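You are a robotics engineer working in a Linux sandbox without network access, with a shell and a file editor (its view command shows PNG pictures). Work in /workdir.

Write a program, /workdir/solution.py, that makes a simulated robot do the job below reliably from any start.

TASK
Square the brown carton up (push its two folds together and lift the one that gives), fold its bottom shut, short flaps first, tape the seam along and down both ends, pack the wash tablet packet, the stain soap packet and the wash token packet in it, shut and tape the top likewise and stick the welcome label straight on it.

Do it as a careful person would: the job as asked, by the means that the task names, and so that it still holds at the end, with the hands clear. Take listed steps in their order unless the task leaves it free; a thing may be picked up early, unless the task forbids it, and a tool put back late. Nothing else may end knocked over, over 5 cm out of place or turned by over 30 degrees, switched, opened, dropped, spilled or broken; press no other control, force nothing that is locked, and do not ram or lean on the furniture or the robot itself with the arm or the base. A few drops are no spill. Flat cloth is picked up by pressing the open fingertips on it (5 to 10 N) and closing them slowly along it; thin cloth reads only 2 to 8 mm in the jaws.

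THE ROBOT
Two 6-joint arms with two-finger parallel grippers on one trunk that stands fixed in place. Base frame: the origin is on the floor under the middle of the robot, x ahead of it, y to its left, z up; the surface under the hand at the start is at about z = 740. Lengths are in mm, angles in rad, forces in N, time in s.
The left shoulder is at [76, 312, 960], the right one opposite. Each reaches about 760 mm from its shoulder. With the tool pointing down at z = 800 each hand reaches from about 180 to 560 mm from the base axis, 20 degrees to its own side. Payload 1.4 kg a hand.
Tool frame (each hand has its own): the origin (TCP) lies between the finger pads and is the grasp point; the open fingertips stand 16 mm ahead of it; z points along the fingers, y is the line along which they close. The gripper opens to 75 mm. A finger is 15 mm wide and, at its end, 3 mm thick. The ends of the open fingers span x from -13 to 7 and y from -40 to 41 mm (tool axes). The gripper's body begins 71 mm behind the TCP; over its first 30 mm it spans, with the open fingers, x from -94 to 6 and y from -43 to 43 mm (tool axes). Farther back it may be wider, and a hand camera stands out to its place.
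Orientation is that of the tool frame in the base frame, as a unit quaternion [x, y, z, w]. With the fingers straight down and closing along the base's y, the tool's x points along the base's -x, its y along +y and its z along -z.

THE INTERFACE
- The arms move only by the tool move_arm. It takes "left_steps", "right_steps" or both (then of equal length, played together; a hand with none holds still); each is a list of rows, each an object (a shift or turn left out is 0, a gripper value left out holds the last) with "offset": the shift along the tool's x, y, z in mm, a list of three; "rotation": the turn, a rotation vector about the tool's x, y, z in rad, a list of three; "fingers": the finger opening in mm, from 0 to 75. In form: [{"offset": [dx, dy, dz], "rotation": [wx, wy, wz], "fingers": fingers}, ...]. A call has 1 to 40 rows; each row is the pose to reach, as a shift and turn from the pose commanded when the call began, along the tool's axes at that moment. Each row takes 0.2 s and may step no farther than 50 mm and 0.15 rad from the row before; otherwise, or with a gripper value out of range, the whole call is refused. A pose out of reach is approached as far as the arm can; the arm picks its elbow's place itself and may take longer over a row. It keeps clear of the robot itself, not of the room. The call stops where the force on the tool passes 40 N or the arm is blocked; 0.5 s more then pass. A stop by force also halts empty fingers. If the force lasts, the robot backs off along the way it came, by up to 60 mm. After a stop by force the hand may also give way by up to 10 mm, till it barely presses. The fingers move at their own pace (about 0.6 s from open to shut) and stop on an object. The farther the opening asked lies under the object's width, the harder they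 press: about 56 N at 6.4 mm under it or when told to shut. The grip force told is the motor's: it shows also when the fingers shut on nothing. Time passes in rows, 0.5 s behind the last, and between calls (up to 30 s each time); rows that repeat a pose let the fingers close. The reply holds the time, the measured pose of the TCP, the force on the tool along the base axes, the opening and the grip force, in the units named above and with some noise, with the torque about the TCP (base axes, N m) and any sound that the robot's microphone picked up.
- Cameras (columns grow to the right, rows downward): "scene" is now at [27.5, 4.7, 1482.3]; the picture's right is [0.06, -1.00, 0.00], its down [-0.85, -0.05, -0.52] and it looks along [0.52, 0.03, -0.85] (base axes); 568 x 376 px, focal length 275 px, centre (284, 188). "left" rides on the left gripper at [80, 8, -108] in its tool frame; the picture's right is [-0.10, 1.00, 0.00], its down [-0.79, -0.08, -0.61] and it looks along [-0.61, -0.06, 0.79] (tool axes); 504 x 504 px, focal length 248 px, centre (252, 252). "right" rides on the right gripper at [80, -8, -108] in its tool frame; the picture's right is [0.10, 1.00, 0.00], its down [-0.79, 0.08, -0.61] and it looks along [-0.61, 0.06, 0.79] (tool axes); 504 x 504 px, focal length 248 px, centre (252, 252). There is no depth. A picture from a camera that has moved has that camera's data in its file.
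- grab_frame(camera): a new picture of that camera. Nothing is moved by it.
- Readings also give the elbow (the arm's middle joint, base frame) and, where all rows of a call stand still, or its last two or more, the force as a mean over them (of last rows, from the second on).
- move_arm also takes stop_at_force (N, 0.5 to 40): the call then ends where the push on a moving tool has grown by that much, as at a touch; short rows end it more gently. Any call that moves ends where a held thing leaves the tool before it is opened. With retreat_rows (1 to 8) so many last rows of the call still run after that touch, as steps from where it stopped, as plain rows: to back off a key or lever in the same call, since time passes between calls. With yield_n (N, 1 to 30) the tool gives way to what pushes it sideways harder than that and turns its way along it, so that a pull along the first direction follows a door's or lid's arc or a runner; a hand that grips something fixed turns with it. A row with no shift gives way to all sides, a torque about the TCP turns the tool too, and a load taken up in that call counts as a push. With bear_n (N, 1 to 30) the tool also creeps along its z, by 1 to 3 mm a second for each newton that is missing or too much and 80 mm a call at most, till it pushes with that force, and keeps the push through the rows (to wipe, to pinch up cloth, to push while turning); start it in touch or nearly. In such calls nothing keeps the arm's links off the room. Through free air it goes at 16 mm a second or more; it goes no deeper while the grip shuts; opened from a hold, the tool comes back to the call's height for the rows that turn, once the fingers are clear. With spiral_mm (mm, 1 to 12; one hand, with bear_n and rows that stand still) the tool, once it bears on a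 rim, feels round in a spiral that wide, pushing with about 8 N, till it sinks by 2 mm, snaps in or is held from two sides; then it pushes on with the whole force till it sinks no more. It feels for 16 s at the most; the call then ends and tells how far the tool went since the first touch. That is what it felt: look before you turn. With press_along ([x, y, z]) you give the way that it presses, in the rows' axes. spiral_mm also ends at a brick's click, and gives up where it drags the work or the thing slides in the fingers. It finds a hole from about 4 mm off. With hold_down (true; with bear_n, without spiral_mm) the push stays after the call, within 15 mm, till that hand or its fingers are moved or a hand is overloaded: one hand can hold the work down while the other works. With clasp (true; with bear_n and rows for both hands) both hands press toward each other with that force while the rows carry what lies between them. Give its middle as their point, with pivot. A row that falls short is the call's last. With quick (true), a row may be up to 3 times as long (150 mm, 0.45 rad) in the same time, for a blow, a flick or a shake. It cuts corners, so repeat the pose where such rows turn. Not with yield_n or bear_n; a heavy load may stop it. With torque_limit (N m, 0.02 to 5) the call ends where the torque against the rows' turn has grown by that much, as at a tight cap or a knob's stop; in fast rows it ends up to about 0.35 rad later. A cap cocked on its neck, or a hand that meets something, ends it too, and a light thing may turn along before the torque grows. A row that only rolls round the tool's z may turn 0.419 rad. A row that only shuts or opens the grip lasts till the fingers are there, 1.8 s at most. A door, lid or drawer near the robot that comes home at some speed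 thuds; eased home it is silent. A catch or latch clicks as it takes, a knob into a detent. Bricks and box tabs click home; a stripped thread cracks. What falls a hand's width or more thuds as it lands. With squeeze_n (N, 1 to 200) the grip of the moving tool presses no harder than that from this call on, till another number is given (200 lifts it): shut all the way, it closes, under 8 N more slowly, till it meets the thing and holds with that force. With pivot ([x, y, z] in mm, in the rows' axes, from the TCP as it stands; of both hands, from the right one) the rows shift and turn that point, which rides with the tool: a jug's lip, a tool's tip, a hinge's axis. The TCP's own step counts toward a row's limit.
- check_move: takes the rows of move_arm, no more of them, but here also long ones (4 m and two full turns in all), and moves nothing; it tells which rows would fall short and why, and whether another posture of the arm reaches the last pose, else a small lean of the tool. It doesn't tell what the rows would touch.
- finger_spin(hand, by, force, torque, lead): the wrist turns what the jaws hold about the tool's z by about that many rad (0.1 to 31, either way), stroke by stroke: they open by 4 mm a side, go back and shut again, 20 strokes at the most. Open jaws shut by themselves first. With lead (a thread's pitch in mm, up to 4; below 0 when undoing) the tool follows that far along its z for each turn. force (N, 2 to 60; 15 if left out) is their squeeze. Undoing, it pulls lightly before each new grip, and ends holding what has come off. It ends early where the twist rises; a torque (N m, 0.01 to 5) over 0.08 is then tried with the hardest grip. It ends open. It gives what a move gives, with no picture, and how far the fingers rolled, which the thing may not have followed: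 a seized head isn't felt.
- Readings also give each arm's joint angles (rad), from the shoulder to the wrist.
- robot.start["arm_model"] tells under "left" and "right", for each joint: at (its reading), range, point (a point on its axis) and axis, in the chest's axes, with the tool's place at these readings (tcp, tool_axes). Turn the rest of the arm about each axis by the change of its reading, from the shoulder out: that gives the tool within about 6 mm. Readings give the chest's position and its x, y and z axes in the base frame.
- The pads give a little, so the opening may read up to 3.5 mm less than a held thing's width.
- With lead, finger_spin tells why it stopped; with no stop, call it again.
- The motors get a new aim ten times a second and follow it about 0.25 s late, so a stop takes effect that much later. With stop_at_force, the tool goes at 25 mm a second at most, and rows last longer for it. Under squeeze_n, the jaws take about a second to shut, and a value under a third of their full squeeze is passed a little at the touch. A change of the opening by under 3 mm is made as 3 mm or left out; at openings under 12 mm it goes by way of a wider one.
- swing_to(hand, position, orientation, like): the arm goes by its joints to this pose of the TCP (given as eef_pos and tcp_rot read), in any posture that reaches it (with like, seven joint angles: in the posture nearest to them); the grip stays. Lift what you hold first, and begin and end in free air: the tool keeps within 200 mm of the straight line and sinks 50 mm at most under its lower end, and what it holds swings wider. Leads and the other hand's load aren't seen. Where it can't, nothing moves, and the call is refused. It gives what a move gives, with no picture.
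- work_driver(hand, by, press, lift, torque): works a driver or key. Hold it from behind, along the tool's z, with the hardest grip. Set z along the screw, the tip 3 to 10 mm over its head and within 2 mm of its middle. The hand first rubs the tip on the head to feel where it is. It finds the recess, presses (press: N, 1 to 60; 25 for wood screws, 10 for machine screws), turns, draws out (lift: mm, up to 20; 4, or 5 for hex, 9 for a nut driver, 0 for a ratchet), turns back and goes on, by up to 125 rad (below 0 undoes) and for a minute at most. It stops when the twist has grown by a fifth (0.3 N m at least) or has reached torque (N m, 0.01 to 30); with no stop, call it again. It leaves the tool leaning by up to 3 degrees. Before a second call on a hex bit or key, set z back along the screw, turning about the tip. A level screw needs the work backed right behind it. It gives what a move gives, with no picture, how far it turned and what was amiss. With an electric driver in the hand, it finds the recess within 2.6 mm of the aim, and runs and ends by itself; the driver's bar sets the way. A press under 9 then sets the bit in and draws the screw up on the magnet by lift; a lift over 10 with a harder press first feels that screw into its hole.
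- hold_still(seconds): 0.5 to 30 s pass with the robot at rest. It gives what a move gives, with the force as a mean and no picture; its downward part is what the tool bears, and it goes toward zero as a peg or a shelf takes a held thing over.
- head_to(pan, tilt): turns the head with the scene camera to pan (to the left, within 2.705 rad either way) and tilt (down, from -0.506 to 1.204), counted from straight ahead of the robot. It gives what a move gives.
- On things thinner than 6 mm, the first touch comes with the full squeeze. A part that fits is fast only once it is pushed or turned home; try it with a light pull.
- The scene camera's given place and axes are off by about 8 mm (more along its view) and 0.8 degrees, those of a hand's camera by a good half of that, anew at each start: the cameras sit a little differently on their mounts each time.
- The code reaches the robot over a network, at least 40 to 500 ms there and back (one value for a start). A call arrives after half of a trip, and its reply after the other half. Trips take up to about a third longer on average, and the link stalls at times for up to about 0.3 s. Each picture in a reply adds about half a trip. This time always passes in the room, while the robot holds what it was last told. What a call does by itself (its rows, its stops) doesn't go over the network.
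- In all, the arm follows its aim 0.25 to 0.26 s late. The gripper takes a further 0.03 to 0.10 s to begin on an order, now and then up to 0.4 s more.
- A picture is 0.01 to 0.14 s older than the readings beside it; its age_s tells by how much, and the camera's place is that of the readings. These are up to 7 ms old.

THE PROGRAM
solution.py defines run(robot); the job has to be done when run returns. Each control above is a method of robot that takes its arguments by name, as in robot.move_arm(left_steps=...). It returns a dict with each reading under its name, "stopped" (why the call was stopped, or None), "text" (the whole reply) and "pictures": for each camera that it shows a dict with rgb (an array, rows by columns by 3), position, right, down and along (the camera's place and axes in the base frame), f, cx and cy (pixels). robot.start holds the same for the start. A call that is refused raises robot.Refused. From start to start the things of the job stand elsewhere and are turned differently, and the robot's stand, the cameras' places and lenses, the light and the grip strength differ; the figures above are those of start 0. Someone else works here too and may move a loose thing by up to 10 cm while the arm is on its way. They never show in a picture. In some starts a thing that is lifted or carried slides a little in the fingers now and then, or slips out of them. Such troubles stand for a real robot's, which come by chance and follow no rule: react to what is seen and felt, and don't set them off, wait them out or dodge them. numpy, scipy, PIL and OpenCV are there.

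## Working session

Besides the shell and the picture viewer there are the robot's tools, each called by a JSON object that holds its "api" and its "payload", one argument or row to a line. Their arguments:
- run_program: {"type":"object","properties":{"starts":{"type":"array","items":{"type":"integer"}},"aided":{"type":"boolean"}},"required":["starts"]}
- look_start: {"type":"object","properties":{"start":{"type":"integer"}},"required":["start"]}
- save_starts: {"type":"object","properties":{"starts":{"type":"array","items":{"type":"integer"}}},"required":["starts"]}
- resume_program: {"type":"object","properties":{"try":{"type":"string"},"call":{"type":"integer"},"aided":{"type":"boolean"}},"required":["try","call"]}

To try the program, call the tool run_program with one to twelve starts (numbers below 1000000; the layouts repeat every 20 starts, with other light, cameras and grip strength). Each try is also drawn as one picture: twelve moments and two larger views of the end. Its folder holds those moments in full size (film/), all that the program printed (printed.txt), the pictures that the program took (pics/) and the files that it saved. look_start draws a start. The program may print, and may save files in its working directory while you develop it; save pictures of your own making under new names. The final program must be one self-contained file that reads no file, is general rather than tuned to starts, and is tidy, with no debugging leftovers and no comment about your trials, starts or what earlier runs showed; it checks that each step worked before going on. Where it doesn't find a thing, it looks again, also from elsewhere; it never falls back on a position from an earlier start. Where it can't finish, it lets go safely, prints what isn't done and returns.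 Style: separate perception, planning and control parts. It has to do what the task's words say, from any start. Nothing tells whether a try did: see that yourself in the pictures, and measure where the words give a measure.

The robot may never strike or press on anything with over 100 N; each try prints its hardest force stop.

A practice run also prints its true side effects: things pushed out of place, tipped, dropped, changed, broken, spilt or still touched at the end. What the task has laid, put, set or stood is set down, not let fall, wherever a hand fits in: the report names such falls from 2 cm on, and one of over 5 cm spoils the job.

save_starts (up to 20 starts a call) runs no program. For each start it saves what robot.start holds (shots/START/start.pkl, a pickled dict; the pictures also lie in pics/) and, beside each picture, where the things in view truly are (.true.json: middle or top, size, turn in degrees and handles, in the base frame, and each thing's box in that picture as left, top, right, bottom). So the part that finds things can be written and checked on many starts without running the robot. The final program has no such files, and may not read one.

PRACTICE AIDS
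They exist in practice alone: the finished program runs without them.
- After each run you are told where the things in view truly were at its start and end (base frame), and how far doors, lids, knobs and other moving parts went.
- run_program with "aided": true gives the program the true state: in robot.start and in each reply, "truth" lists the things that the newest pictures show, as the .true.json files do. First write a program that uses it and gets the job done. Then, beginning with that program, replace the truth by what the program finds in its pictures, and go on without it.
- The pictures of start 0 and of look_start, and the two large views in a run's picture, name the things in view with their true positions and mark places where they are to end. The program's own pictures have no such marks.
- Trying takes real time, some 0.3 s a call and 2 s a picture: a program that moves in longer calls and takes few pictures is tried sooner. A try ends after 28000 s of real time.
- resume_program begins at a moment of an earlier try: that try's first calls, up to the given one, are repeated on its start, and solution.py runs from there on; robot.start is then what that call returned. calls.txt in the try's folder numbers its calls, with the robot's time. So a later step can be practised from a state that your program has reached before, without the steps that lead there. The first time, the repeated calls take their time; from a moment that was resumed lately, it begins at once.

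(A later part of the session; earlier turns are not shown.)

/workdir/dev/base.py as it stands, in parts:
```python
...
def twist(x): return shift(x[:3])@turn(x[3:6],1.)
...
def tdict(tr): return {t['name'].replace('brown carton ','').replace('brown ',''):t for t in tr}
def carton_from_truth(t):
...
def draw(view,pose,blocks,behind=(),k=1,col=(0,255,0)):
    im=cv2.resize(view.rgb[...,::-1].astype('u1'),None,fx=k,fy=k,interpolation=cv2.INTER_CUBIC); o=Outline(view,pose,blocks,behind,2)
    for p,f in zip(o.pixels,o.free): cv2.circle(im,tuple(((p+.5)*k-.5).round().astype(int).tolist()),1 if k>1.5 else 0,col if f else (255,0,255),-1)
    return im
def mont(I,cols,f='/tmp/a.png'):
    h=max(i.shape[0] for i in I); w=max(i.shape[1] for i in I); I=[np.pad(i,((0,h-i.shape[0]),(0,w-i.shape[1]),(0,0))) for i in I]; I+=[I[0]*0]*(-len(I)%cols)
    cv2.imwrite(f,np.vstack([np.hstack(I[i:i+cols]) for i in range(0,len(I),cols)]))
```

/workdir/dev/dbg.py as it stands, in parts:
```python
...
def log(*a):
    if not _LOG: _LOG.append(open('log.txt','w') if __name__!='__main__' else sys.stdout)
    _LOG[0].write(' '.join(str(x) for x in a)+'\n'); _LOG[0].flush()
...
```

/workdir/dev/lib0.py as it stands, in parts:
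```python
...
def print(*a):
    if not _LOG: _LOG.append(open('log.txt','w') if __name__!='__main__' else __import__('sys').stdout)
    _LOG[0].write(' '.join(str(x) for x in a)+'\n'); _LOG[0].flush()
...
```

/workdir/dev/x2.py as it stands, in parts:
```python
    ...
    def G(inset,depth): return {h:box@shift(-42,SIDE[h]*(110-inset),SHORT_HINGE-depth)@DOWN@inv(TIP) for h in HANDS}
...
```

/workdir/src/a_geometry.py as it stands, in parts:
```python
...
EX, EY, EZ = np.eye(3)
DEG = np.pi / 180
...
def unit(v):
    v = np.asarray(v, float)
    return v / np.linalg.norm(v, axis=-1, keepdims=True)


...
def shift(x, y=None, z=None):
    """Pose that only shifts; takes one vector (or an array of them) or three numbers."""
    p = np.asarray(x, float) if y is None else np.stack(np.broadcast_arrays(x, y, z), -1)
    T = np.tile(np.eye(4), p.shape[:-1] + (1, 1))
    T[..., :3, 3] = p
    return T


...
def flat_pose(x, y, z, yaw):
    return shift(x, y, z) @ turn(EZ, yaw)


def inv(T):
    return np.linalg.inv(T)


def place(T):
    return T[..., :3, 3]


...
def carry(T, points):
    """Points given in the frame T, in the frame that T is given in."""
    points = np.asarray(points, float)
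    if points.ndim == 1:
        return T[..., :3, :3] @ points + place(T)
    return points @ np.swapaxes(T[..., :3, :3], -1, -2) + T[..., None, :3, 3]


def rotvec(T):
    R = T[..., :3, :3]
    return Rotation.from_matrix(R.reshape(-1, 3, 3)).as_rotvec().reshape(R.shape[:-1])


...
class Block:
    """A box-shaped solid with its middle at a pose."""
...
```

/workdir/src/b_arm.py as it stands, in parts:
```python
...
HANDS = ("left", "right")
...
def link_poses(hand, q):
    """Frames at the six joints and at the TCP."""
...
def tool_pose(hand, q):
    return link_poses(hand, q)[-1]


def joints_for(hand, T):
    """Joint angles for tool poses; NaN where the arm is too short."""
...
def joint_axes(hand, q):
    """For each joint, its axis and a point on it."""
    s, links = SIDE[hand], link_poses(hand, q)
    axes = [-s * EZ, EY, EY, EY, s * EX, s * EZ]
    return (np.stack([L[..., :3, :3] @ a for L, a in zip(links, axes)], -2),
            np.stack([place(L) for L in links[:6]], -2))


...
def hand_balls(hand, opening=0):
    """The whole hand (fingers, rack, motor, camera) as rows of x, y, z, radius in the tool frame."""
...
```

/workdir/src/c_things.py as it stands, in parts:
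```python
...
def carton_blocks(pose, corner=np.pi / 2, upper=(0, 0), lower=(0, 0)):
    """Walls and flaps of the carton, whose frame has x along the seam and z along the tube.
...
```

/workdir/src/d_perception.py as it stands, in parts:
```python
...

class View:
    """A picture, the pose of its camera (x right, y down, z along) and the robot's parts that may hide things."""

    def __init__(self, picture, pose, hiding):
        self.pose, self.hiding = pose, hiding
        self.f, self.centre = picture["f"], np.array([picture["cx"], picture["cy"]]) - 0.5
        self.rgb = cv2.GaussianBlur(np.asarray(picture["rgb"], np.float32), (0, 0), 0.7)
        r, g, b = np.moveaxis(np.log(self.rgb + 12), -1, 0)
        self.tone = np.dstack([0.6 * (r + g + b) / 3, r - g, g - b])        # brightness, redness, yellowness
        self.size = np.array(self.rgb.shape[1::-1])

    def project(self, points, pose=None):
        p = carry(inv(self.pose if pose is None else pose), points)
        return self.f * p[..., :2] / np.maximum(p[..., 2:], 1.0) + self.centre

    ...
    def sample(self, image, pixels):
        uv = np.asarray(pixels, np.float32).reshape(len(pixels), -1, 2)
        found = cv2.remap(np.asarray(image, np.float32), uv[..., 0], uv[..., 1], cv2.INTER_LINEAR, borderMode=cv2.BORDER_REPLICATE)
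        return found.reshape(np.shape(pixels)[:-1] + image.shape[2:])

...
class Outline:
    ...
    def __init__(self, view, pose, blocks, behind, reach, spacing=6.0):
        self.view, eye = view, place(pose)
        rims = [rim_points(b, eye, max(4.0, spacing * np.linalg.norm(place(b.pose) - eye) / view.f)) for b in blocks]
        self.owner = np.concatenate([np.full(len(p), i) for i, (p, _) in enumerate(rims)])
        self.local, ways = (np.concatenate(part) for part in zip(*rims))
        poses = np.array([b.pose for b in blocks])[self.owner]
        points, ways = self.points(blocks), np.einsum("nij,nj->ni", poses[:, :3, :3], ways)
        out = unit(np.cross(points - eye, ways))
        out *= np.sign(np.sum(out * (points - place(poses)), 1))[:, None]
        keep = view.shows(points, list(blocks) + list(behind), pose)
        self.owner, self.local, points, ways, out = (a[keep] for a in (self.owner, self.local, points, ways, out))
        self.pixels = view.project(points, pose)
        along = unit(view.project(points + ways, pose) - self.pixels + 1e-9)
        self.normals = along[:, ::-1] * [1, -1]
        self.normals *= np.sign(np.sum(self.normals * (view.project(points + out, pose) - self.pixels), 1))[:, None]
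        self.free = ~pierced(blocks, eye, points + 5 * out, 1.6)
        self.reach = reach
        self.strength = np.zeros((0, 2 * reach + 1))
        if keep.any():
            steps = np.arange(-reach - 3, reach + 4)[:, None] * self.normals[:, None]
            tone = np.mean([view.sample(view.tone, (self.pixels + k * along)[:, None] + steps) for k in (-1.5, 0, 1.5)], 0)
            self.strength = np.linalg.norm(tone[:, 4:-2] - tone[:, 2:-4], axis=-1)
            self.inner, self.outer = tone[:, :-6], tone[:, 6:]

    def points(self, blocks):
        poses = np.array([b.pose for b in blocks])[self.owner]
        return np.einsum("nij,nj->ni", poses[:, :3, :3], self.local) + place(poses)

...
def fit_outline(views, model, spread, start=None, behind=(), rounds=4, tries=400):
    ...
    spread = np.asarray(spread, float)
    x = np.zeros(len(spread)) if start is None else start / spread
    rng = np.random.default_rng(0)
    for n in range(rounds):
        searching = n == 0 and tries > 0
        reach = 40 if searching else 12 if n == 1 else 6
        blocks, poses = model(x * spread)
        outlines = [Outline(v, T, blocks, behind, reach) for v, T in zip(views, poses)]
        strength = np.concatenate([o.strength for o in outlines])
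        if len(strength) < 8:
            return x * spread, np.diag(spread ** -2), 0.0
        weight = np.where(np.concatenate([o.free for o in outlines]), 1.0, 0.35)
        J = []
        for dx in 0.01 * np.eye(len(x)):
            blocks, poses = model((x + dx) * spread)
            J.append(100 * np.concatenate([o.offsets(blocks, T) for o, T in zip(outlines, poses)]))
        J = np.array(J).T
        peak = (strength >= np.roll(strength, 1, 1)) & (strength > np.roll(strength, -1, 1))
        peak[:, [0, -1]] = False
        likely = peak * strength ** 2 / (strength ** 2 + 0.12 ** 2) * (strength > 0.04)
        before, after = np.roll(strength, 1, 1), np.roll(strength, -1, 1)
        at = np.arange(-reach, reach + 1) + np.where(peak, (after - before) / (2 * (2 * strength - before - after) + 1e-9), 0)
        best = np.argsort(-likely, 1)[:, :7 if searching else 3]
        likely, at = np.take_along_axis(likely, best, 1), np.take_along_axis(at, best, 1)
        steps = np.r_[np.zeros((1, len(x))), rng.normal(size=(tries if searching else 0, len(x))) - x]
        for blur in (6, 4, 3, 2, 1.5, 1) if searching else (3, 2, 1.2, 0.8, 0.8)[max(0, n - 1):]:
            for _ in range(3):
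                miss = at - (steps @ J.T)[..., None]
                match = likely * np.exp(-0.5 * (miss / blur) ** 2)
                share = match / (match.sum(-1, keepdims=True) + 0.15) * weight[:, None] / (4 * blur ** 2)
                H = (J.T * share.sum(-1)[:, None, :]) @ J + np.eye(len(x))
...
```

View /tmp/a.png

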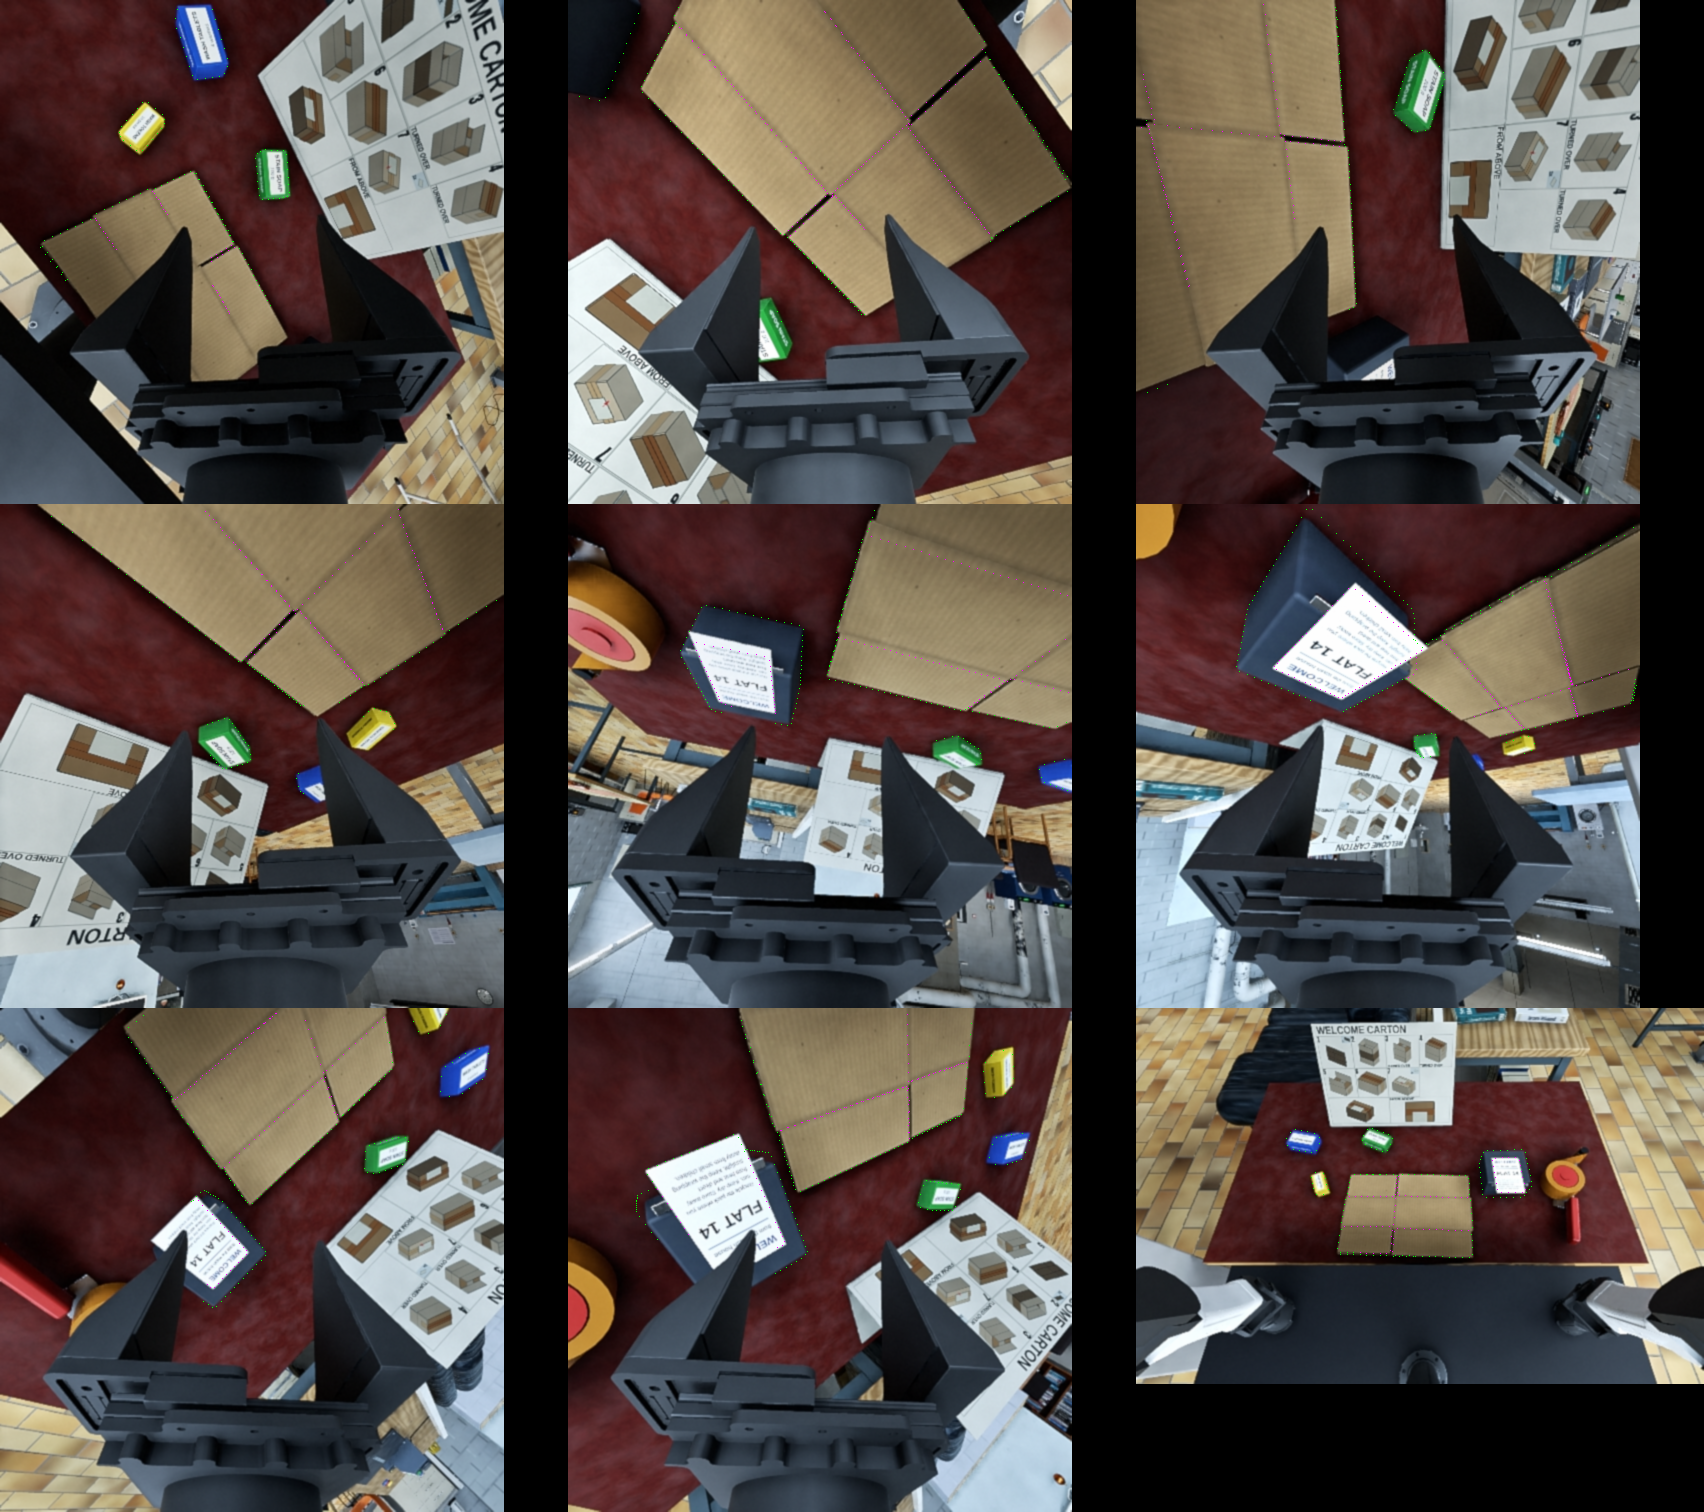

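```bash
cd /workdir/dev; cp /tmp/a.png /tmp/b.png; python3 k1.py 8 12 | grep -v "^[lr] "; cp /tmp/b.png /tmp/a.png; cat > k2.py <<'E'
exec(open('/workdir/dev/base.py').read())
def grav(h,q):
    L=link_poses(h,q); ax,pt=joint_axes(h,q); tq=np.zeros(6)
    for k,m,c in((1,1.3,(0,0,132)),(2,1.0,(120,0,55)),(3,.45,(30,0,-55)),(4,.4,(20,0,0)),(6,.75,(-35,0,-95))):
        p=carry(L[k],np.array(c,float)); n=min(k+1,6); tq[:n]+=np.sum(ax*np.cross(p-pt,-9.81*m*EZ),-1)[:n]/1000
    return tq
models={'off':lambda h,q,x:x[:6],'off+flex':lambda h,q,x:x[:6]+x[6:12]*grav(h,q)*[1,.2,.2,1,1,1],'off+scale':lambda h,q,x:x[:6]+x[6:12]*(q-[.5,0,1.5,0,1.57,0]),
 'all':lambda h,q,x:x[:6]+x[6:12]*grav(h,q)*[1,.2,.2,1,1,1]+x[12:18]*(q-[.5,0,1.5,0,1.57,0])}
for st in (3,8,12):
  O=pickle.load(open(f'k/{st}.pkl','rb'))
  for h in HANDS:
    S=[o for o in O if o['h']==h]; S=[o for i,o in enumerate(S) if i%6<4]
    for n,m in models.items():
        def res(x,raw=False):
            R=[]
            for o in S:
                P=tool_pose(h,o['q']+m(h,o['q'],x[6:]))@o['M']@twist(x[:6]*[1000,1000,1000,1,1,1]); E=inv(o['true'])@P; e=np.r_[place(E),rotvec(E)]
                cov=np.linalg.inv(o['H'])+np.diag([.5,.5,.5,.002,.002,.002])**2
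                R.append(e if raw else np.linalg.solve(np.linalg.cholesky(cov),e))
            return np.array(R) if raw else np.r_[np.ravel(R),x[:3]/.004,x[3:6]/.008,x[6:]/.1]
        r=optimize.least_squares(res,np.zeros(24),loss='soft_l1'); e=res(r.x,1)
        print(st,h[0],'%-9s'%n,'cost %4.0f'%r.cost,'med mm %.1f deg %.2f'%(np.median(np.linalg.norm(e[:,:3],axis=1)),np.median(np.linalg.norm(e[:,3:],axis=1))/DEG),'M',r.x[:3]*1000,r.x[3:6]/DEG,*[v for v in r.x[6:].reshape(3,6)/DEG if abs(v).max()>.01])
E
python3 k2.py
```

```text
left [  79.6    9.2 -107.3] [-28.4 -31.4  91.7]
right [  79.1   -6.8 -107.8] [-30.5 -27.8  81.1]
0.7485601368957759 2.0 {'name': 'leaflet', 'centre': [834.0, 100.0, 873.0], 'size': [420.0, 193.0, 265.0], 'yaw': -90.0, 'tilt': 0, 'foot_top_z': [740.0, 1005.0]} {'name': 'label feeder', 'centre': [616.0, -235.0, 777.0], 'size': [120.0, 118.0, 75.0], 'yaw': -90.0, 'tilt': 0, 'foot_top_z': [740.0, 815.0]}
s [ 0.5 -2.8  7.2] [-0.5  0.2  0.3] sd 6.0 0.39 f 0.80 0.2s
s [-0.7 -3.1  8.4] [-0.5  0.2  0.3] sd 5.8 0.39 f 0.85 0.1s
s [-3.1 -4.5  7.9] [-0.7  0.2  0.5] sd 5.7 0.35 f 0.81 0.1s
s [ 0.8 -1.9  6.5] [-0.5  0.2  0.1] sd 6.0 0.38 f 0.82 0.1s
left [  79.9    9.2 -107.1] [-28.4 -31.3  91.8]
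right [  79.3   -6.8 -107.6] [-30.5 -27.7  81.1]
0.7472575680849332 2.0 {'name': 'leaflet', 'centre': [676.0, 176.0, 873.0], 'size': [420.0, 193.0, 265.0], 'yaw': -105.0, 'tilt': 0, 'foot_top_z': [740.0, 1005.0]} {'name': 'label feeder', 'centre': [573.0, -220.0, 777.0], 'size': [120.0, 118.0, 75.0], 'yaw': -82.0, 'tilt': 0, 'foot_top_z': [740.0, 815.0]}
s [-0.6  3.  20.2] [-0.9 -0.1  0.2] sd 5.8 0.41 f 0.84 0.2s
s [-2.   3.4 19.4] [-0.8 -0.   0.2] sd 5.7 0.4 f 0.84 0.1s
s [-2.9  5.6 17.2] [-0.7  0.   0.1] sd 5.4 0.35 f 0.84 0.2s
s [ 0.3  4.5 21.6] [-0.8 -0.1  0.1] sd 5.9 0.4 f 0.82 0.1s
3 l off       cost  142 med mm 4.5 deg 0.62 M [-3.7 -3.6  8.7] [-0.   0.2  0.3] [ 0.3  1.  -1.4  3.4  1.7 -6.4]
3 l off+flex  cost  122 med mm 4.1 deg 0.57 M [-4.1 -2.6  5.6] [-0.3  0.2  0.3] [ 0.1  1.7 -8.   3.4  1.6 -6.5] [ 0.  -0.1  5.8 -0.8 -1.  -3.8]
3 l off+scale cost  122 med mm 5.2 deg 0.80 M [-3.8 -2.4  4.3] [-0.4  0.2  0.3] [ 0.2  2.2 -1.5  3.9  1.5 -6.5] [-0.5 -1.3 -0.6 -0.9  0.4  0.1]
3 l all       cost  111 med mm 4.5 deg 0.69 M [-3.2 -0.5  4.1] [-0.4  0.1  0.3] [  0.4   2.4 -11.1   4.5   1.7  -6.4] [ -0.   -0.4   8.5  -1.7  -1.2 -18.3] [-1.3  0.2 -0.3 -0.9 -0.6 -0.2]
3 r off       cost  132 med mm 6.6 deg 0.71 M [ 1.1 -3.6  2.4] [ 0.1 -0.2 -0.2] [ 0.9  0.6 -1.1  1.6  2.2 -1.3]
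3 r off+flex  cost  119 med mm 5.6 deg 0.79 M [ 1.8 -2.3  2.2] [ 0.3 -0.2 -0.2] [ 0.9  1.3 -2.6  1.6  2.2 -1.4] [-0.  -0.4  1.3 -0.1 -0.1 -7.6]
3 r off+scale cost  111 med mm 5.5 deg 0.87 M [ 2.2 -3.3  2.6] [ 0.1 -0.3 -0.3] [ 0.8  1.  -2.2  1.8  2.2 -1.3] [-0.2  0.5  1.1  0.6 -0.1  0.2]
3 r all       cost  106 med mm 5.9 deg 0.75 M [ 2.  -3.2  2.5] [-0.  -0.3 -0.3] [ 0.8 -0.1 -3.4  0.5  2.2 -1.3] [-0.   0.8  1.   0.6 -3.5 -3. ] [-0.3  0.1  1.6  1.4 -1.7  0.1]
8 l off       cost  123 med mm 5.0 deg 0.44 M [ -0.7 -10.6   4.5] [0.3 0.2 0.2] [ 0.5  1.4 -2.5  4.3  2.7 -0.1]
8 l off+flex  cost   91 med mm 4.5 deg 0.46 M [-0.9 -9.9  3.5] [0.3 0.1 0.1] [ 0.3  2.  -6.3  4.1  2.7 -0.3] [-0.  -0.3  3.1  0.1 -0.2 -6. ]
8 l off+scale cost   88 med mm 4.8 deg 0.62 M [ -0.4 -10.6   1.8] [0.  0.1 0.1] [ 0.3  2.4 -3.   6.1  2.6 -0.3] [-0.6 -1.5 -0.8 -1.7 -0.2  0. ]
8 l all       cost   76 med mm 4.5 deg 0.53 M [-0.3 -8.4  0.9] [0.1 0.1 0.1] [ 0.6  1.7 -9.   5.2  2.8 -0.1] [ -0.    0.4   5.6  -0.7  -0.2 -22.8] [-1.5 -1.4 -0.5 -1.  -0.7 -0.3]
8 r off       cost   97 med mm 6.6 deg 0.77 M [1.6 1.7 5.6] [ 0.1 -0.1 -0.1] [ 0.  -0.4  1.3 -1.6 -0.3  0.7]
8 r off+flex  cost   92 med mm 6.6 deg 0.83 M [1.8 1.  6.6] [ 0.2 -0.1 -0.1] [-0.  -1.1  1.1 -1.6 -0.4  0.7] [-0.   0.3  0.2  0.3  0.4 -2.2]
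8 r off+scale cost   87 med mm 5.5 deg 0.65 M [1.4 2.1 4.8] [ 0.1 -0.1 -0.1] [ 0.1 -0.3  2.1 -2.  -0.3  0.7] [-0.  -0.8 -0.9 -0.3  0.   0.1]
8 r all       cost   85 med mm 5.4 deg 0.65 M [1.2 2.4 4.9] [ 0.1 -0.1 -0.1] [ 0.1 -0.3  2.4 -2.8 -0.3  0.7] [ 0.  -0.  -0.2  0.5 -1.8 -3.2] [-0.1 -0.5 -0.7  0.2 -0.8 -0. ]
12 l off       cost  123 med mm 4.7 deg 0.58 M [-0.8 -1.   5.7] [0.3 0.4 0.3] [-0.3  1.9 -2.9  4.6  1.6  1.2]
12 l off+flex  cost   96 med mm 3.9 deg 0.60 M [-1.7  0.8  4.4] [0.4 0.3 0.3] [-0.7  2.6 -6.2  3.9  1.4  0.9] [ 0.  -0.4  3.2  0.1 -0.2 -7.1]
12 l off+scale cost   88 med mm 4.8 deg 0.68 M [-0.9 -1.7  4.8] [0.  0.3 0.3] [-0.6  2.5 -2.9  6.8  1.4  1. ] [-0.5 -1.8 -1.1 -2.2 -0.4  0.1]
12 l all       cost   81 med mm 4.5 deg 0.64 M [-0.9 -0.5  4. ] [0.1 0.3 0.3] [-0.5  5.6 -9.5  6.9  1.5  1. ] [  0.   -2.7   5.9  -0.8  -0.5 -11.4] [-0.8  2.6 -1.2 -2.2 -0.7 -0.1]
12 r off       cost  132 med mm 7.0 deg 0.92 M [1.5 1.6 2.3] [-0.1 -0.2 -0.2] [ 1.1 -0.9  1.1 -2.3  1.6  0. ]
12 r off+flex  cost  116 med mm 7.3 deg 0.94 M [ 0.6 -0.1  4.3] [-0.  -0.2 -0.2] [ 1.1 -1.8  3.4 -2.2  1.4 -0.1] [-0.   0.3 -2.   0.4  1.3 -1.6]
12 r off+scale cost  112 med mm 6.9 deg 0.81 M [ 0.3 -0.4  4.9] [-0.1 -0.2 -0.2] [ 1.1 -1.8  1.6 -2.4  1.5 -0.1] [ 0.4  0.4 -0.1  0.1 -0.5 -0. ]
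12 r all       cost  105 med mm 6.3 deg 0.79 M [ 0.4 -0.4  4.7] [-0.  -0.2 -0.2] [ 1.1  3.   1.5 -4.   1.5 -0.1] [-0.  -4.3 -0.   1.1  1.3 -0.7] [ 0.4  7.3  0.5  1.2  0.2 -0.1]
```

```bash
cd /workdir/dev; python3 - <<'E'
import re
f='../src/d_perception.py'; s=open(f).read()
s=s.replace('''        r, g, b = np.moveaxis(np.log(self.rgb + 12), -1, 0)
        self.tone = np.dstack([0.6 * (r + g + b) / 3, r - g, g - b])        # brightness, redness, yellowness
''','')
s=s.replace('''class View:''','''def tone(rgb):
    """Brightness, redness and yellowness on scales that light and shade only shift."""
    r, g, b = np.moveaxis(np.log(rgb + 12), -1, 0)
    return np.stack([0.2 * (r + g + b), r - g, g - b], -1)


class View:''')
a=s.index("        self.reach = reach"); b=s.index("    def points(self, blocks)")
s=s[:a]+'''        self.at = self.likely = np.zeros((0, 2 * reach + 1))
        if keep.any():
            steps = np.arange(-reach - 2, reach + 3)[:, None] * self.normals[:, None]
            rgb = np.mean([view.sample(view.rgb, (self.pixels + k * along)[:, None] + steps) for k in (-1.5, 0, 1.5)], 0)
            slope = np.linalg.norm(rgb[:, 2:] - rgb[:, :-2], axis=-1)
            before, here, after = slope[:, :-2], slope[:, 1:-1], slope[:, 2:]
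            peak = (here >= before) & (here > after) & (here > 4)
            self.at = np.arange(-reach, reach + 1) + peak * (after - before) / (2 * np.maximum(2 * here - before - after, 1e-6))
            inner, outer = tone(rgb[:, :-4]), tone(rgb[:, 4:])
            contrast = np.sum((inner - outer) ** 2, -1)
            self.likely = peak * contrast / (contrast + 0.2 ** 2)

'''+s[b:]
a=s.index("        peak = (strength >="); b=s.index("        best = np.argsort(-likely")
s=s[:a]+s[b:]
s=s.replace('''        strength = np.concatenate([o.strength for o in outlines])
        if len(strength) < 8:''','''        likely, at = np.concatenate([o.likely for o in outlines]), np.concatenate([o.at for o in outlines])
        if len(at) < 8:''')
open(f,'w').write(s)
E
cat > k3.py <<'E'
exec(open('/workdir/dev/base.py').read())
st=int(sys.argv[1])
D=pickle.load(open(f'/workdir/runs/054_start{st}/data.pkl','rb')); O=pickle.load(open(f'k/{st}.pkl','rb'))
t={}
for d in D: t.update(tdict(d['truth']))
T,W,res=carton_from_truth(t)
B=carton_blocks(T,W)+[Block(flat_pose(*v['centre'],v['yaw']*DEG),v['size'],n) for n,v in t.items() if 'packet' in n or 'feeder' in n or n=='welcome label']
I=[]
for i,c in eval(sys.argv[2]):
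    v=View(D[i]['pic'],O[i]['true'],np.zeros((0,4))); p=v.project(np.array(c if len(c)==3 else carry(T,[c[0],0,c[1]]),float)).round().astype(int).clip(50,454)
    I.append(draw(v,v.pose,B,k=4)[(p[1]-50)*4:(p[1]+50)*4,(p[0]-50)*4:(p[0]+50)*4])
mont(I,4)
E
python3 k1.py 3 8 12 | grep "^s"; python3 k2.py | grep -E "off  |flex"; python3 k3.py 3 "[(7,(185,125)),(7,(-185,125)),(7,(35,100)),(7,(-185,-125)),(13,(185,125)),(13,(35,100)),(31,(400,-238,815)),(43,(400,-238,815)),(1,(431,313,755)),(13,(597,152,755)),(37,(185,-125)),(37,(185,125))]"
```

```text
s [-3.   3.2  5.8] [ 0.2 -0.6 -0.2] sd 5.5 0.38 f 0.80 0.2s
s [-2.3  3.2  5.7] [ 0.2 -0.6 -0.2] sd 5.6 0.39 f 0.78 0.2s
s [-0.2  4.   5.4] [ 0.3 -0.7 -0.2] sd 5.5 0.39 f 0.80 0.2s
s [-4.2  3.3  6.9] [ 0.2 -0.6 -0.2] sd 5.4 0.36 f 0.78 0.2s
s [ 1.2 -1.5  1.7] [-0.4  0.1  0.4] sd 6.0 0.39 f 0.79 0.1s
s [ 1.7 -1.3  3.3] [-0.4  0.   0.5] sd 5.9 0.38 f 0.80 0.1s
s [-1.  -3.   3.6] [-0.6  0.2  0.5] sd 5.7 0.35 f 0.82 0.1s
s [ 0.2 -0.6 -0.4] [-0.4  0.1  0.2] sd 6.0 0.38 f 0.77 0.1s
s [ 0.   4.7 17.2] [-0.7 -0.1  0.2] sd 5.8 0.41 f 0.78 0.1s
s [-0.6  5.3 15.7] [-0.7 -0.   0.2] sd 5.8 0.4 f 0.77 0.2s
s [-0.1  5.4 14.1] [-0.6 -0.1  0.1] sd 5.4 0.35 f 0.81 0.2s
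s [ 0.6  5.4 17.5] [-0.7 -0.2  0.2] sd 5.9 0.4 f 0.79 0.2s
3 l off       cost  135 med mm 4.4 deg 0.55 M [-3.1 -4.   8.6] [-0.1  0.1  0.3] [ 0.3  0.9 -1.6  3.7  1.7 -6.4]
3 l off+flex  cost  115 med mm 4.0 deg 0.66 M [-3.7 -3.   5.4] [-0.3  0.1  0.3] [ 0.1  1.8 -8.1  3.7  1.5 -6.6] [ 0.  -0.1  5.5 -0.6 -0.8 -3.3]
3 r off       cost   94 med mm 5.6 deg 0.70 M [ 1.1 -3.   2.7] [ 0.2 -0.2 -0.2] [ 0.9  0.5 -1.1  1.7  2.2 -1.4]
3 r off+flex  cost   78 med mm 5.0 deg 0.60 M [ 1.6 -1.9  2.2] [ 0.3 -0.2 -0.2] [ 0.9  1.2 -3.1  1.6  2.3 -1.3] [-0.  -0.4  1.8 -0.2 -0.2 -6. ]
8 l off       cost  104 med mm 4.3 deg 0.37 M [  0.6 -10.6   1.4] [ 0.2  0.  -0. ] [ 0.6  1.4 -2.3  4.   2.9 -0.2]
8 l off+flex  cost   74 med mm 3.5 deg 0.44 M [ 0.2 -9.4  0.3] [ 0.2 -0.  -0. ] [ 0.4  1.9 -5.8  3.8  2.8 -0.3] [-0.  -0.2  3.   0.1 -0.3 -6.4]
8 r off       cost   59 med mm 3.9 deg 0.40 M [1.2 0.5 3.2] [-0.1 -0.  -0.1] [ 0.1 -0.7  1.6 -1.7 -0.2  0.6]
8 r off+flex  cost   55 med mm 4.2 deg 0.47 M [ 1.4 -0.1  4.2] [-0.  -0.1 -0.1] [ 0.  -1.4 -0.  -1.4 -0.3  0.6] [ 0.   0.3  1.3  0.1  0.6 -1.2]
12 l off       cost  112 med mm 3.8 deg 0.35 M [ 0.1 -0.   3.2] [0.2 0.3 0.2] [-0.3  1.8 -2.6  4.4  1.6  1.1]
12 l off+flex  cost   90 med mm 3.5 deg 0.39 M [-0.7  1.1  1.7] [0.1 0.3 0.2] [-0.6  2.3 -7.8  4.2  1.5  1. ] [ 0.  -0.2  4.5 -0.2 -0.8 -1.5]
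12 r off       cost  116 med mm 6.6 deg 0.86 M [1.4 2.2 1.3] [-0.1 -0.3 -0.3] [ 1.1 -1.3  1.9 -3.   1.6 -0.1]
12 r off+flex  cost   98 med mm 6.0 deg 0.69 M [0.6 0.7 3.5] [ 0.  -0.3 -0.2] [ 1.  -2.4  5.5 -3.1  1.4 -0.2] [-0.   0.3 -3.   0.6  1.3 -5.4]
```

View /tmp/a.png

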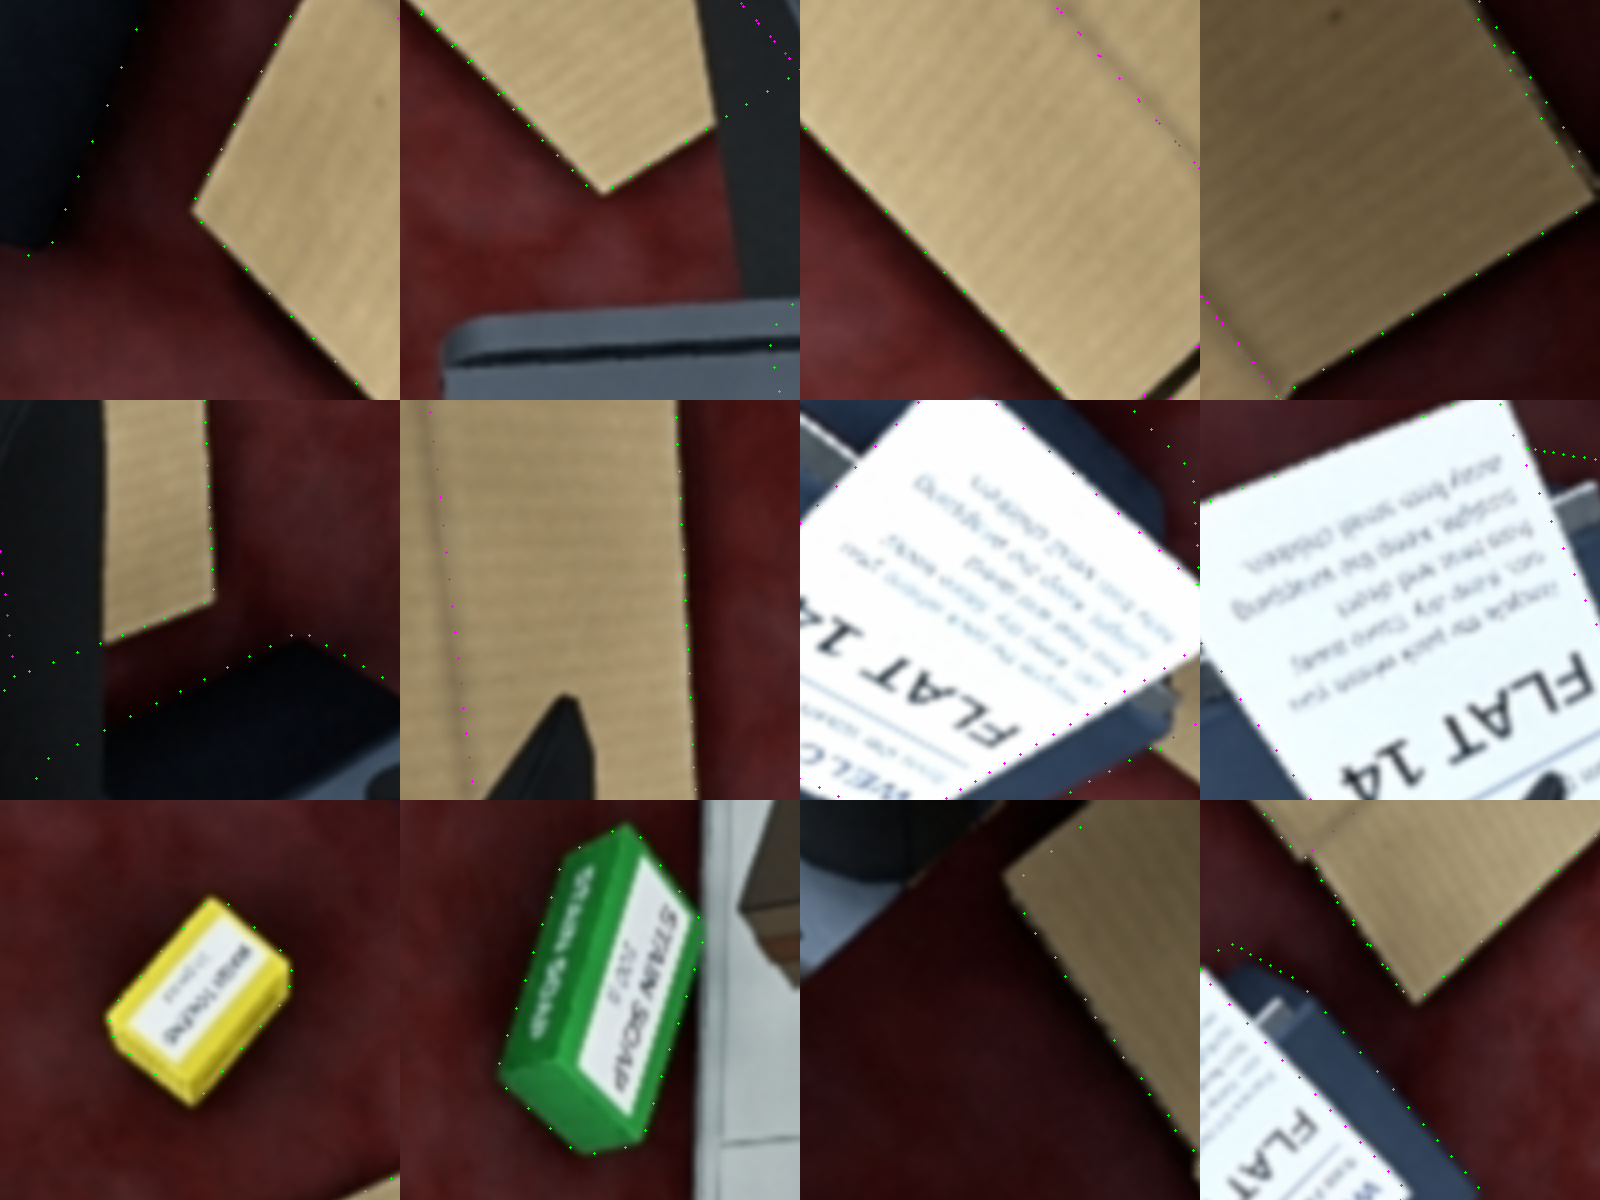

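```bash
cd /workdir/dev; cat > k4.py <<'E'
exec(open('/workdir/dev/base.py').read())
exec(open('k2.py').read().split('models=')[0].split('\n',1)[1])
st=int(sys.argv[1])
D=pickle.load(open(f'/workdir/runs/054_start{st}/data.pkl','rb')); O=pickle.load(open(f'k/{st}.pkl','rb'))
keep=[i for i in range(len(D)) if D[i]['cam']=='scene' or (i-1)%6<4]; D=[D[i] for i in keep]; O=[O[i] for i in keep]
sift=cv2.SIFT_create(1500,contrastThreshold=.02,enable_precise_upscale=True); F=[]; t0=time.time()
for d,o in zip(D,O):
    p=d['pic']; g=cv2.cvtColor(p['rgb'],cv2.COLOR_RGB2GRAY); m=np.full(g.shape,255,'u1')
    if o['q'] is not None:
        v=View(p,o['M'],None); b=hand_balls(d['cam'],75)[:-4]; z=carry(inv(o['M']),b[:,:3])[:,2]
        for u,r,zz in zip(v.project(b[:,:3]),b[:,3],z): cv2.circle(m,tuple(u.round().astype(int).tolist()),int(p['f']*max(r+4,12)/zz),0,-1)
    k,de=sift.detectAndCompute(g,m); de=np.sqrt(de/de.sum(1,keepdims=True)); uv=np.array([a.pt for a in k])
    F.append((np.c_[(uv-[p['cx']-.5,p['cy']-.5])/p['f'],np.ones(len(uv))],de))
print('feat',np.mean([len(f[0]) for f in F]),time.time()-t0)
M=[]
for i,j in itertools.combinations(range(len(D)),2):
    if np.linalg.norm(place(O[i]['true'])-place(O[j]['true']))<40: continue
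    S=F[i][1]@F[j][1].T; b=S.argmax(1); top=np.partition(S,-2,1)[:,-2:]; d=np.sqrt(np.maximum(2-2*top,0))
    ok=(d[:,1]<.75*d[:,0])&(S.argmax(0)[b]==np.arange(len(b)))
    for a in np.flatnonzero(ok): M.append((i,j,*F[i][0][a],*F[j][0][b[a]]))
M=np.array(M); I,J=M[:,0].astype(int),M[:,1].astype(int); a,b=M[:,2:5],M[:,5:8]
def epi(P,I,J,a,b):
    ra=np.einsum('nij,nj->ni',P[I,:3,:3],a); rb=np.einsum('nij,nj->ni',P[J,:3,:3],b); t=unit(place(P[J])-place(P[I]))
    na,nb=np.cross(t,ra),np.cross(t,rb); ga=np.einsum('nji,nj->ni',P[I,:3,:3],nb)[:,:2]; gb=np.einsum('nji,nj->ni',P[J,:3,:3],na)[:,:2]
    return 248*np.sum(na*rb,1)/np.sqrt((ga**2).sum(1)+(gb**2).sum(1))
P0=np.array([o['true'] for o in O]); e=epi(P0,I,J,a,b); ok=np.abs(e)<8; print('matches',len(e),ok.sum(),np.median(np.abs(e[ok])),time.time()-t0)
I,J,a,b=I[ok],J[ok],a[ok],b[ok]
idx={h:[i for i,o in enumerate(O) if o['h']==h] for h in('left','right','scene')}
print({(g,h):int((np.isin(I,idx[g])&np.isin(J,idx[h])|np.isin(J,idx[g])&np.isin(I,idx[h])).sum()) for g,h in itertools.combinations_with_replacement(idx,2)})
Q={h:np.array([O[i]['q'] for i in idx[h]]) for h in HANDS}; G={h:np.array([grav(h,q) for q in Q[h]]) for h in HANDS}
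mods={'off':(0,lambda h,x:0),'flex':(6,lambda h,x:x*G[h]*[1,.2,.2,1,1,1]),'scale':(6,lambda h,x:x*(Q[h]-[.5,0,1.5,0,1.57,0])),'sin':(12,lambda h,x:x[:6]*np.sin(Q[h])+x[6:]*np.cos(Q[h]))}
for n,(k,m) in mods.items():
    def poses(x):
        P=np.zeros_like(P0); P[idx['scene']]=np.array([O[i]['C'] for i in idx['scene']])@twist(x[:6]*[1000,1000,1000,1,1,1])
        for h,y in zip(HANDS,x[6:].reshape(2,-1)): P[idx[h]]=tool_pose(h,Q[h]+y[6:12]+m(h,y[12:]))@O[idx[h][0]]['M']@twist(y[:6]*[1000,1000,1000,1,1,1])
        return P
    sig=np.r_[[.008]*3,[.014]*3,np.tile(np.r_[[.004]*3,[.008]*3,[.1]*(6+k)],2)]; x=np.zeros(len(sig))
    for h,y in zip(HANDS,x[6:].reshape(2,-1)): y[6:12]=np.median([joints_for(h,O[i]['true']@inv(O[i]['M']))-O[i]['q'] for i in idx[h]],0)
    for sc in(4,1.5,.5): r=optimize.least_squares(lambda x:np.r_[epi(poses(x),I,J,a,b),.4*x/sig],x,loss='cauchy',f_scale=sc,x_scale=sig,max_nfev=15); x=r.x
    P=poses(x); e=epi(P,I,J,a,b); E=P@inv(P0); c=np.array([450,0,760.]); d=carry(E,c)-c
    print(n,'cost %.0f med %.3f'%(r.cost,np.median(np.abs(e))),'scene',x[:3]*1000,x[3:6]/DEG,'shift',*[np.median(d[idx[h]],0) for h in idx])
    for y in x[6:].reshape(2,-1): print('    M',y[:3]*1000,y[3:6]/DEG,*(y[6:].reshape(-1,6)/DEG))
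E
python3 k4.py 3; python3 k4.py 8
```

```text
feat 646.5 1.9896900653839111
matches 12517 8923 0.5073378952079635 2.93670916557312
{('left', 'left'): 1868, ('left', 'right'): 2115, ('left', 'scene'): 1073, ('right', 'right'): 2207, ('right', 'scene'): 1140, ('scene', 'scene'): 520}
off cost 1281 med 0.529 scene [ 1.7 12.9  9.8] [ 0.3 -1.2 -0.4] shift [-12.    5.7   1.3] [-10.8   3.   -1.8] [-5.5  4.  -8. ]
    M [ 0.2  0.6 -1.4] [-0.5 -0.1 -0.1] [-0.3  0.8  0.2  3.1  0.9 -6.6]
    M [-0.9 -0.9  0.6] [0.1 0.1 0.1] [ 1.6  0.   0.5  1.   2.1 -1.5]
flex cost 1229 med 0.486 scene [ 1.6 11.8  7.8] [ 0.3 -1.  -0.2] shift [-11.6   3.6   3.3] [-9.9  0.8  0.2] [-5.   1.6 -5.5]
    M [ 0.1 -0.3 -0.5] [-0.5 -0.1 -0.1] [-0.1  0.5  0.9  3.   0.9 -6.8] [-0.   0.1 -1.   0.7 -0.2  1.5]
    M [-0.6 -0.8 -0.1] [-0.  0.  0.] [ 1.3 -0.6  0.   1.1  2.1 -1.5] [ 0.   0.2  0.6 -0.  -0.2  2.7]
scale cost 1172 med 0.455 scene [0.4 7.5 2.9] [ 0.4 -1.  -0.3] shift [-8.   4.3  7.5] [-6.   1.3  3.1] [-3.2  3.1  1.2]
    M [ 0.5 -0.6 -2.6] [-0.7 -0.2 -0.1] [-0.3  1.5 -2.1  4.3  1.  -6.9] [-0.3  0.2  0.5 -0.   0.3 -0. ]
    M [-0.9 -1.  -3.2] [-0.3  0.   0. ] [ 1.2  0.8 -0.9  1.2  2.1 -1.7] [-0.5  0.4  0.4  0.1  0.4 -0. ]
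sin cost 1130 med 0.430 scene [0.5 7.2 3.4] [ 0.4 -1.  -0.3] shift [-7.7  3.7  7.3] [-5.6  1.1  2.8] [-3.   2.5  0.7]
    M [ 0.1 -1.1 -4. ] [-0.8 -0.1 -0. ] [-0.   2.7 -3.8  5.2  0.7 -6.7] [-0.6 -0.2  1.5 -0.7  0.2 -0. ] [ 0.  -0.6 -0.6 -0.6 -0.4 -0.3]
    M [-0.7 -1.1 -2.1] [-0.2 -0.  -0. ] [ 1.7  0.1 -0.3  0.8  2.8 -1.8] [-0.8  0.5 -0.5  0.5 -1.   0. ] [-0.4  0.5 -0.3  0.4 -0.3  0. ]
feat 838.4166666666666 2.2091269493103027
matches 15086 10257 0.46331577905926413 3.827587127685547
{('left', 'left'): 2500, ('left', 'right'): 2666, ('left', 'scene'): 943, ('right', 'right'): 2732, ('right', 'scene'): 909, ('scene', 'scene'): 507}
off cost 1303 med 0.461 scene [-3.8 -6.3  4.7] [-0.9 -0.6 -1. ] shift [-6.9 13.6  5.5] [-5.8 12.9  4.4] [-1.4 13.8 -2.9]
    M [ 2.6 -5.4 -9.5] [-0.1 -0.2 -0.3] [-1.   0.2  0.1  3.3  2.5 -0.1]
    M [ 0.6 -0.4  5.2] [-0.1 -0.  -0. ] [ 1.6 -0.1 -0.3 -0.3 -0.5  0.6]
flex cost 1214 med 0.397 scene [-3.5 -4.5  5.1] [-0.9 -0.5 -0.8] shift [-8.7 11.   6.2] [-7.9 10.5  5.4] [-2.1 11.5 -3.9]
    M [ 2.6 -5.5 -9. ] [-0.1 -0.2 -0.3] [-0.6  0.   0.7  3.3  2.4 -0. ] [-0.   0.1 -0.6  0.4 -0.3  2.6]
    M [1.2 0.8 5.4] [-0.1 -0.1 -0.1] [ 1.4 -1.3 -1.  -0.2 -0.5  0.6] [0.  0.4 1.1 0.1 0.4 2.9]
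scale cost 1209 med 0.397 scene [-3.7 -7.2  2.2] [-0.9 -0.5 -0.9] shift [-6.9 11.4  9.6] [-6.2 12.1  8.6] [-1.  12.3  0.2]
    M [ 2.6 -5.  -9.5] [-0.2 -0.2 -0.2] [-0.7  0.2 -0.5  4.3  2.5 -0. ] [-0.3 -0.1 -0.3 -0.4  0.2 -0. ]
    M [1.  1.2 3.7] [-0.2 -0.1 -0.1] [ 1.5 -0.3 -0.5  0.2 -0.5  0.5] [-0.4  0.2 -0.1 -0.2  0.1  0. ]
sin cost 1150 med 0.360 scene [-3.8 -6.7  3. ] [-0.9 -0.5 -0.8] shift [-6.7 11.2  8.8] [-6.5 11.8  7.9] [-1.1 12.2 -0.7]
    M [  2.5  -5.1 -10.9] [-0.3 -0.1 -0.2] [-0.   0.7 -1.3  5.5  2.5  0.2] [-0.8 -0.2  0.7 -1.5 -0.   0. ] [-0.4 -0.1  0.1 -0.9 -0.2 -0.2]
    M [1.2 1.7 4.6] [-0.1 -0.1 -0.1] [ 2.   0.5 -0.8 -0.2  0.1  0.4] [-0.6 -0.2  0.3 -0.  -0.7  0. ] [-0.4 -0.9  0.4  0.7  0.1  0.2]
```

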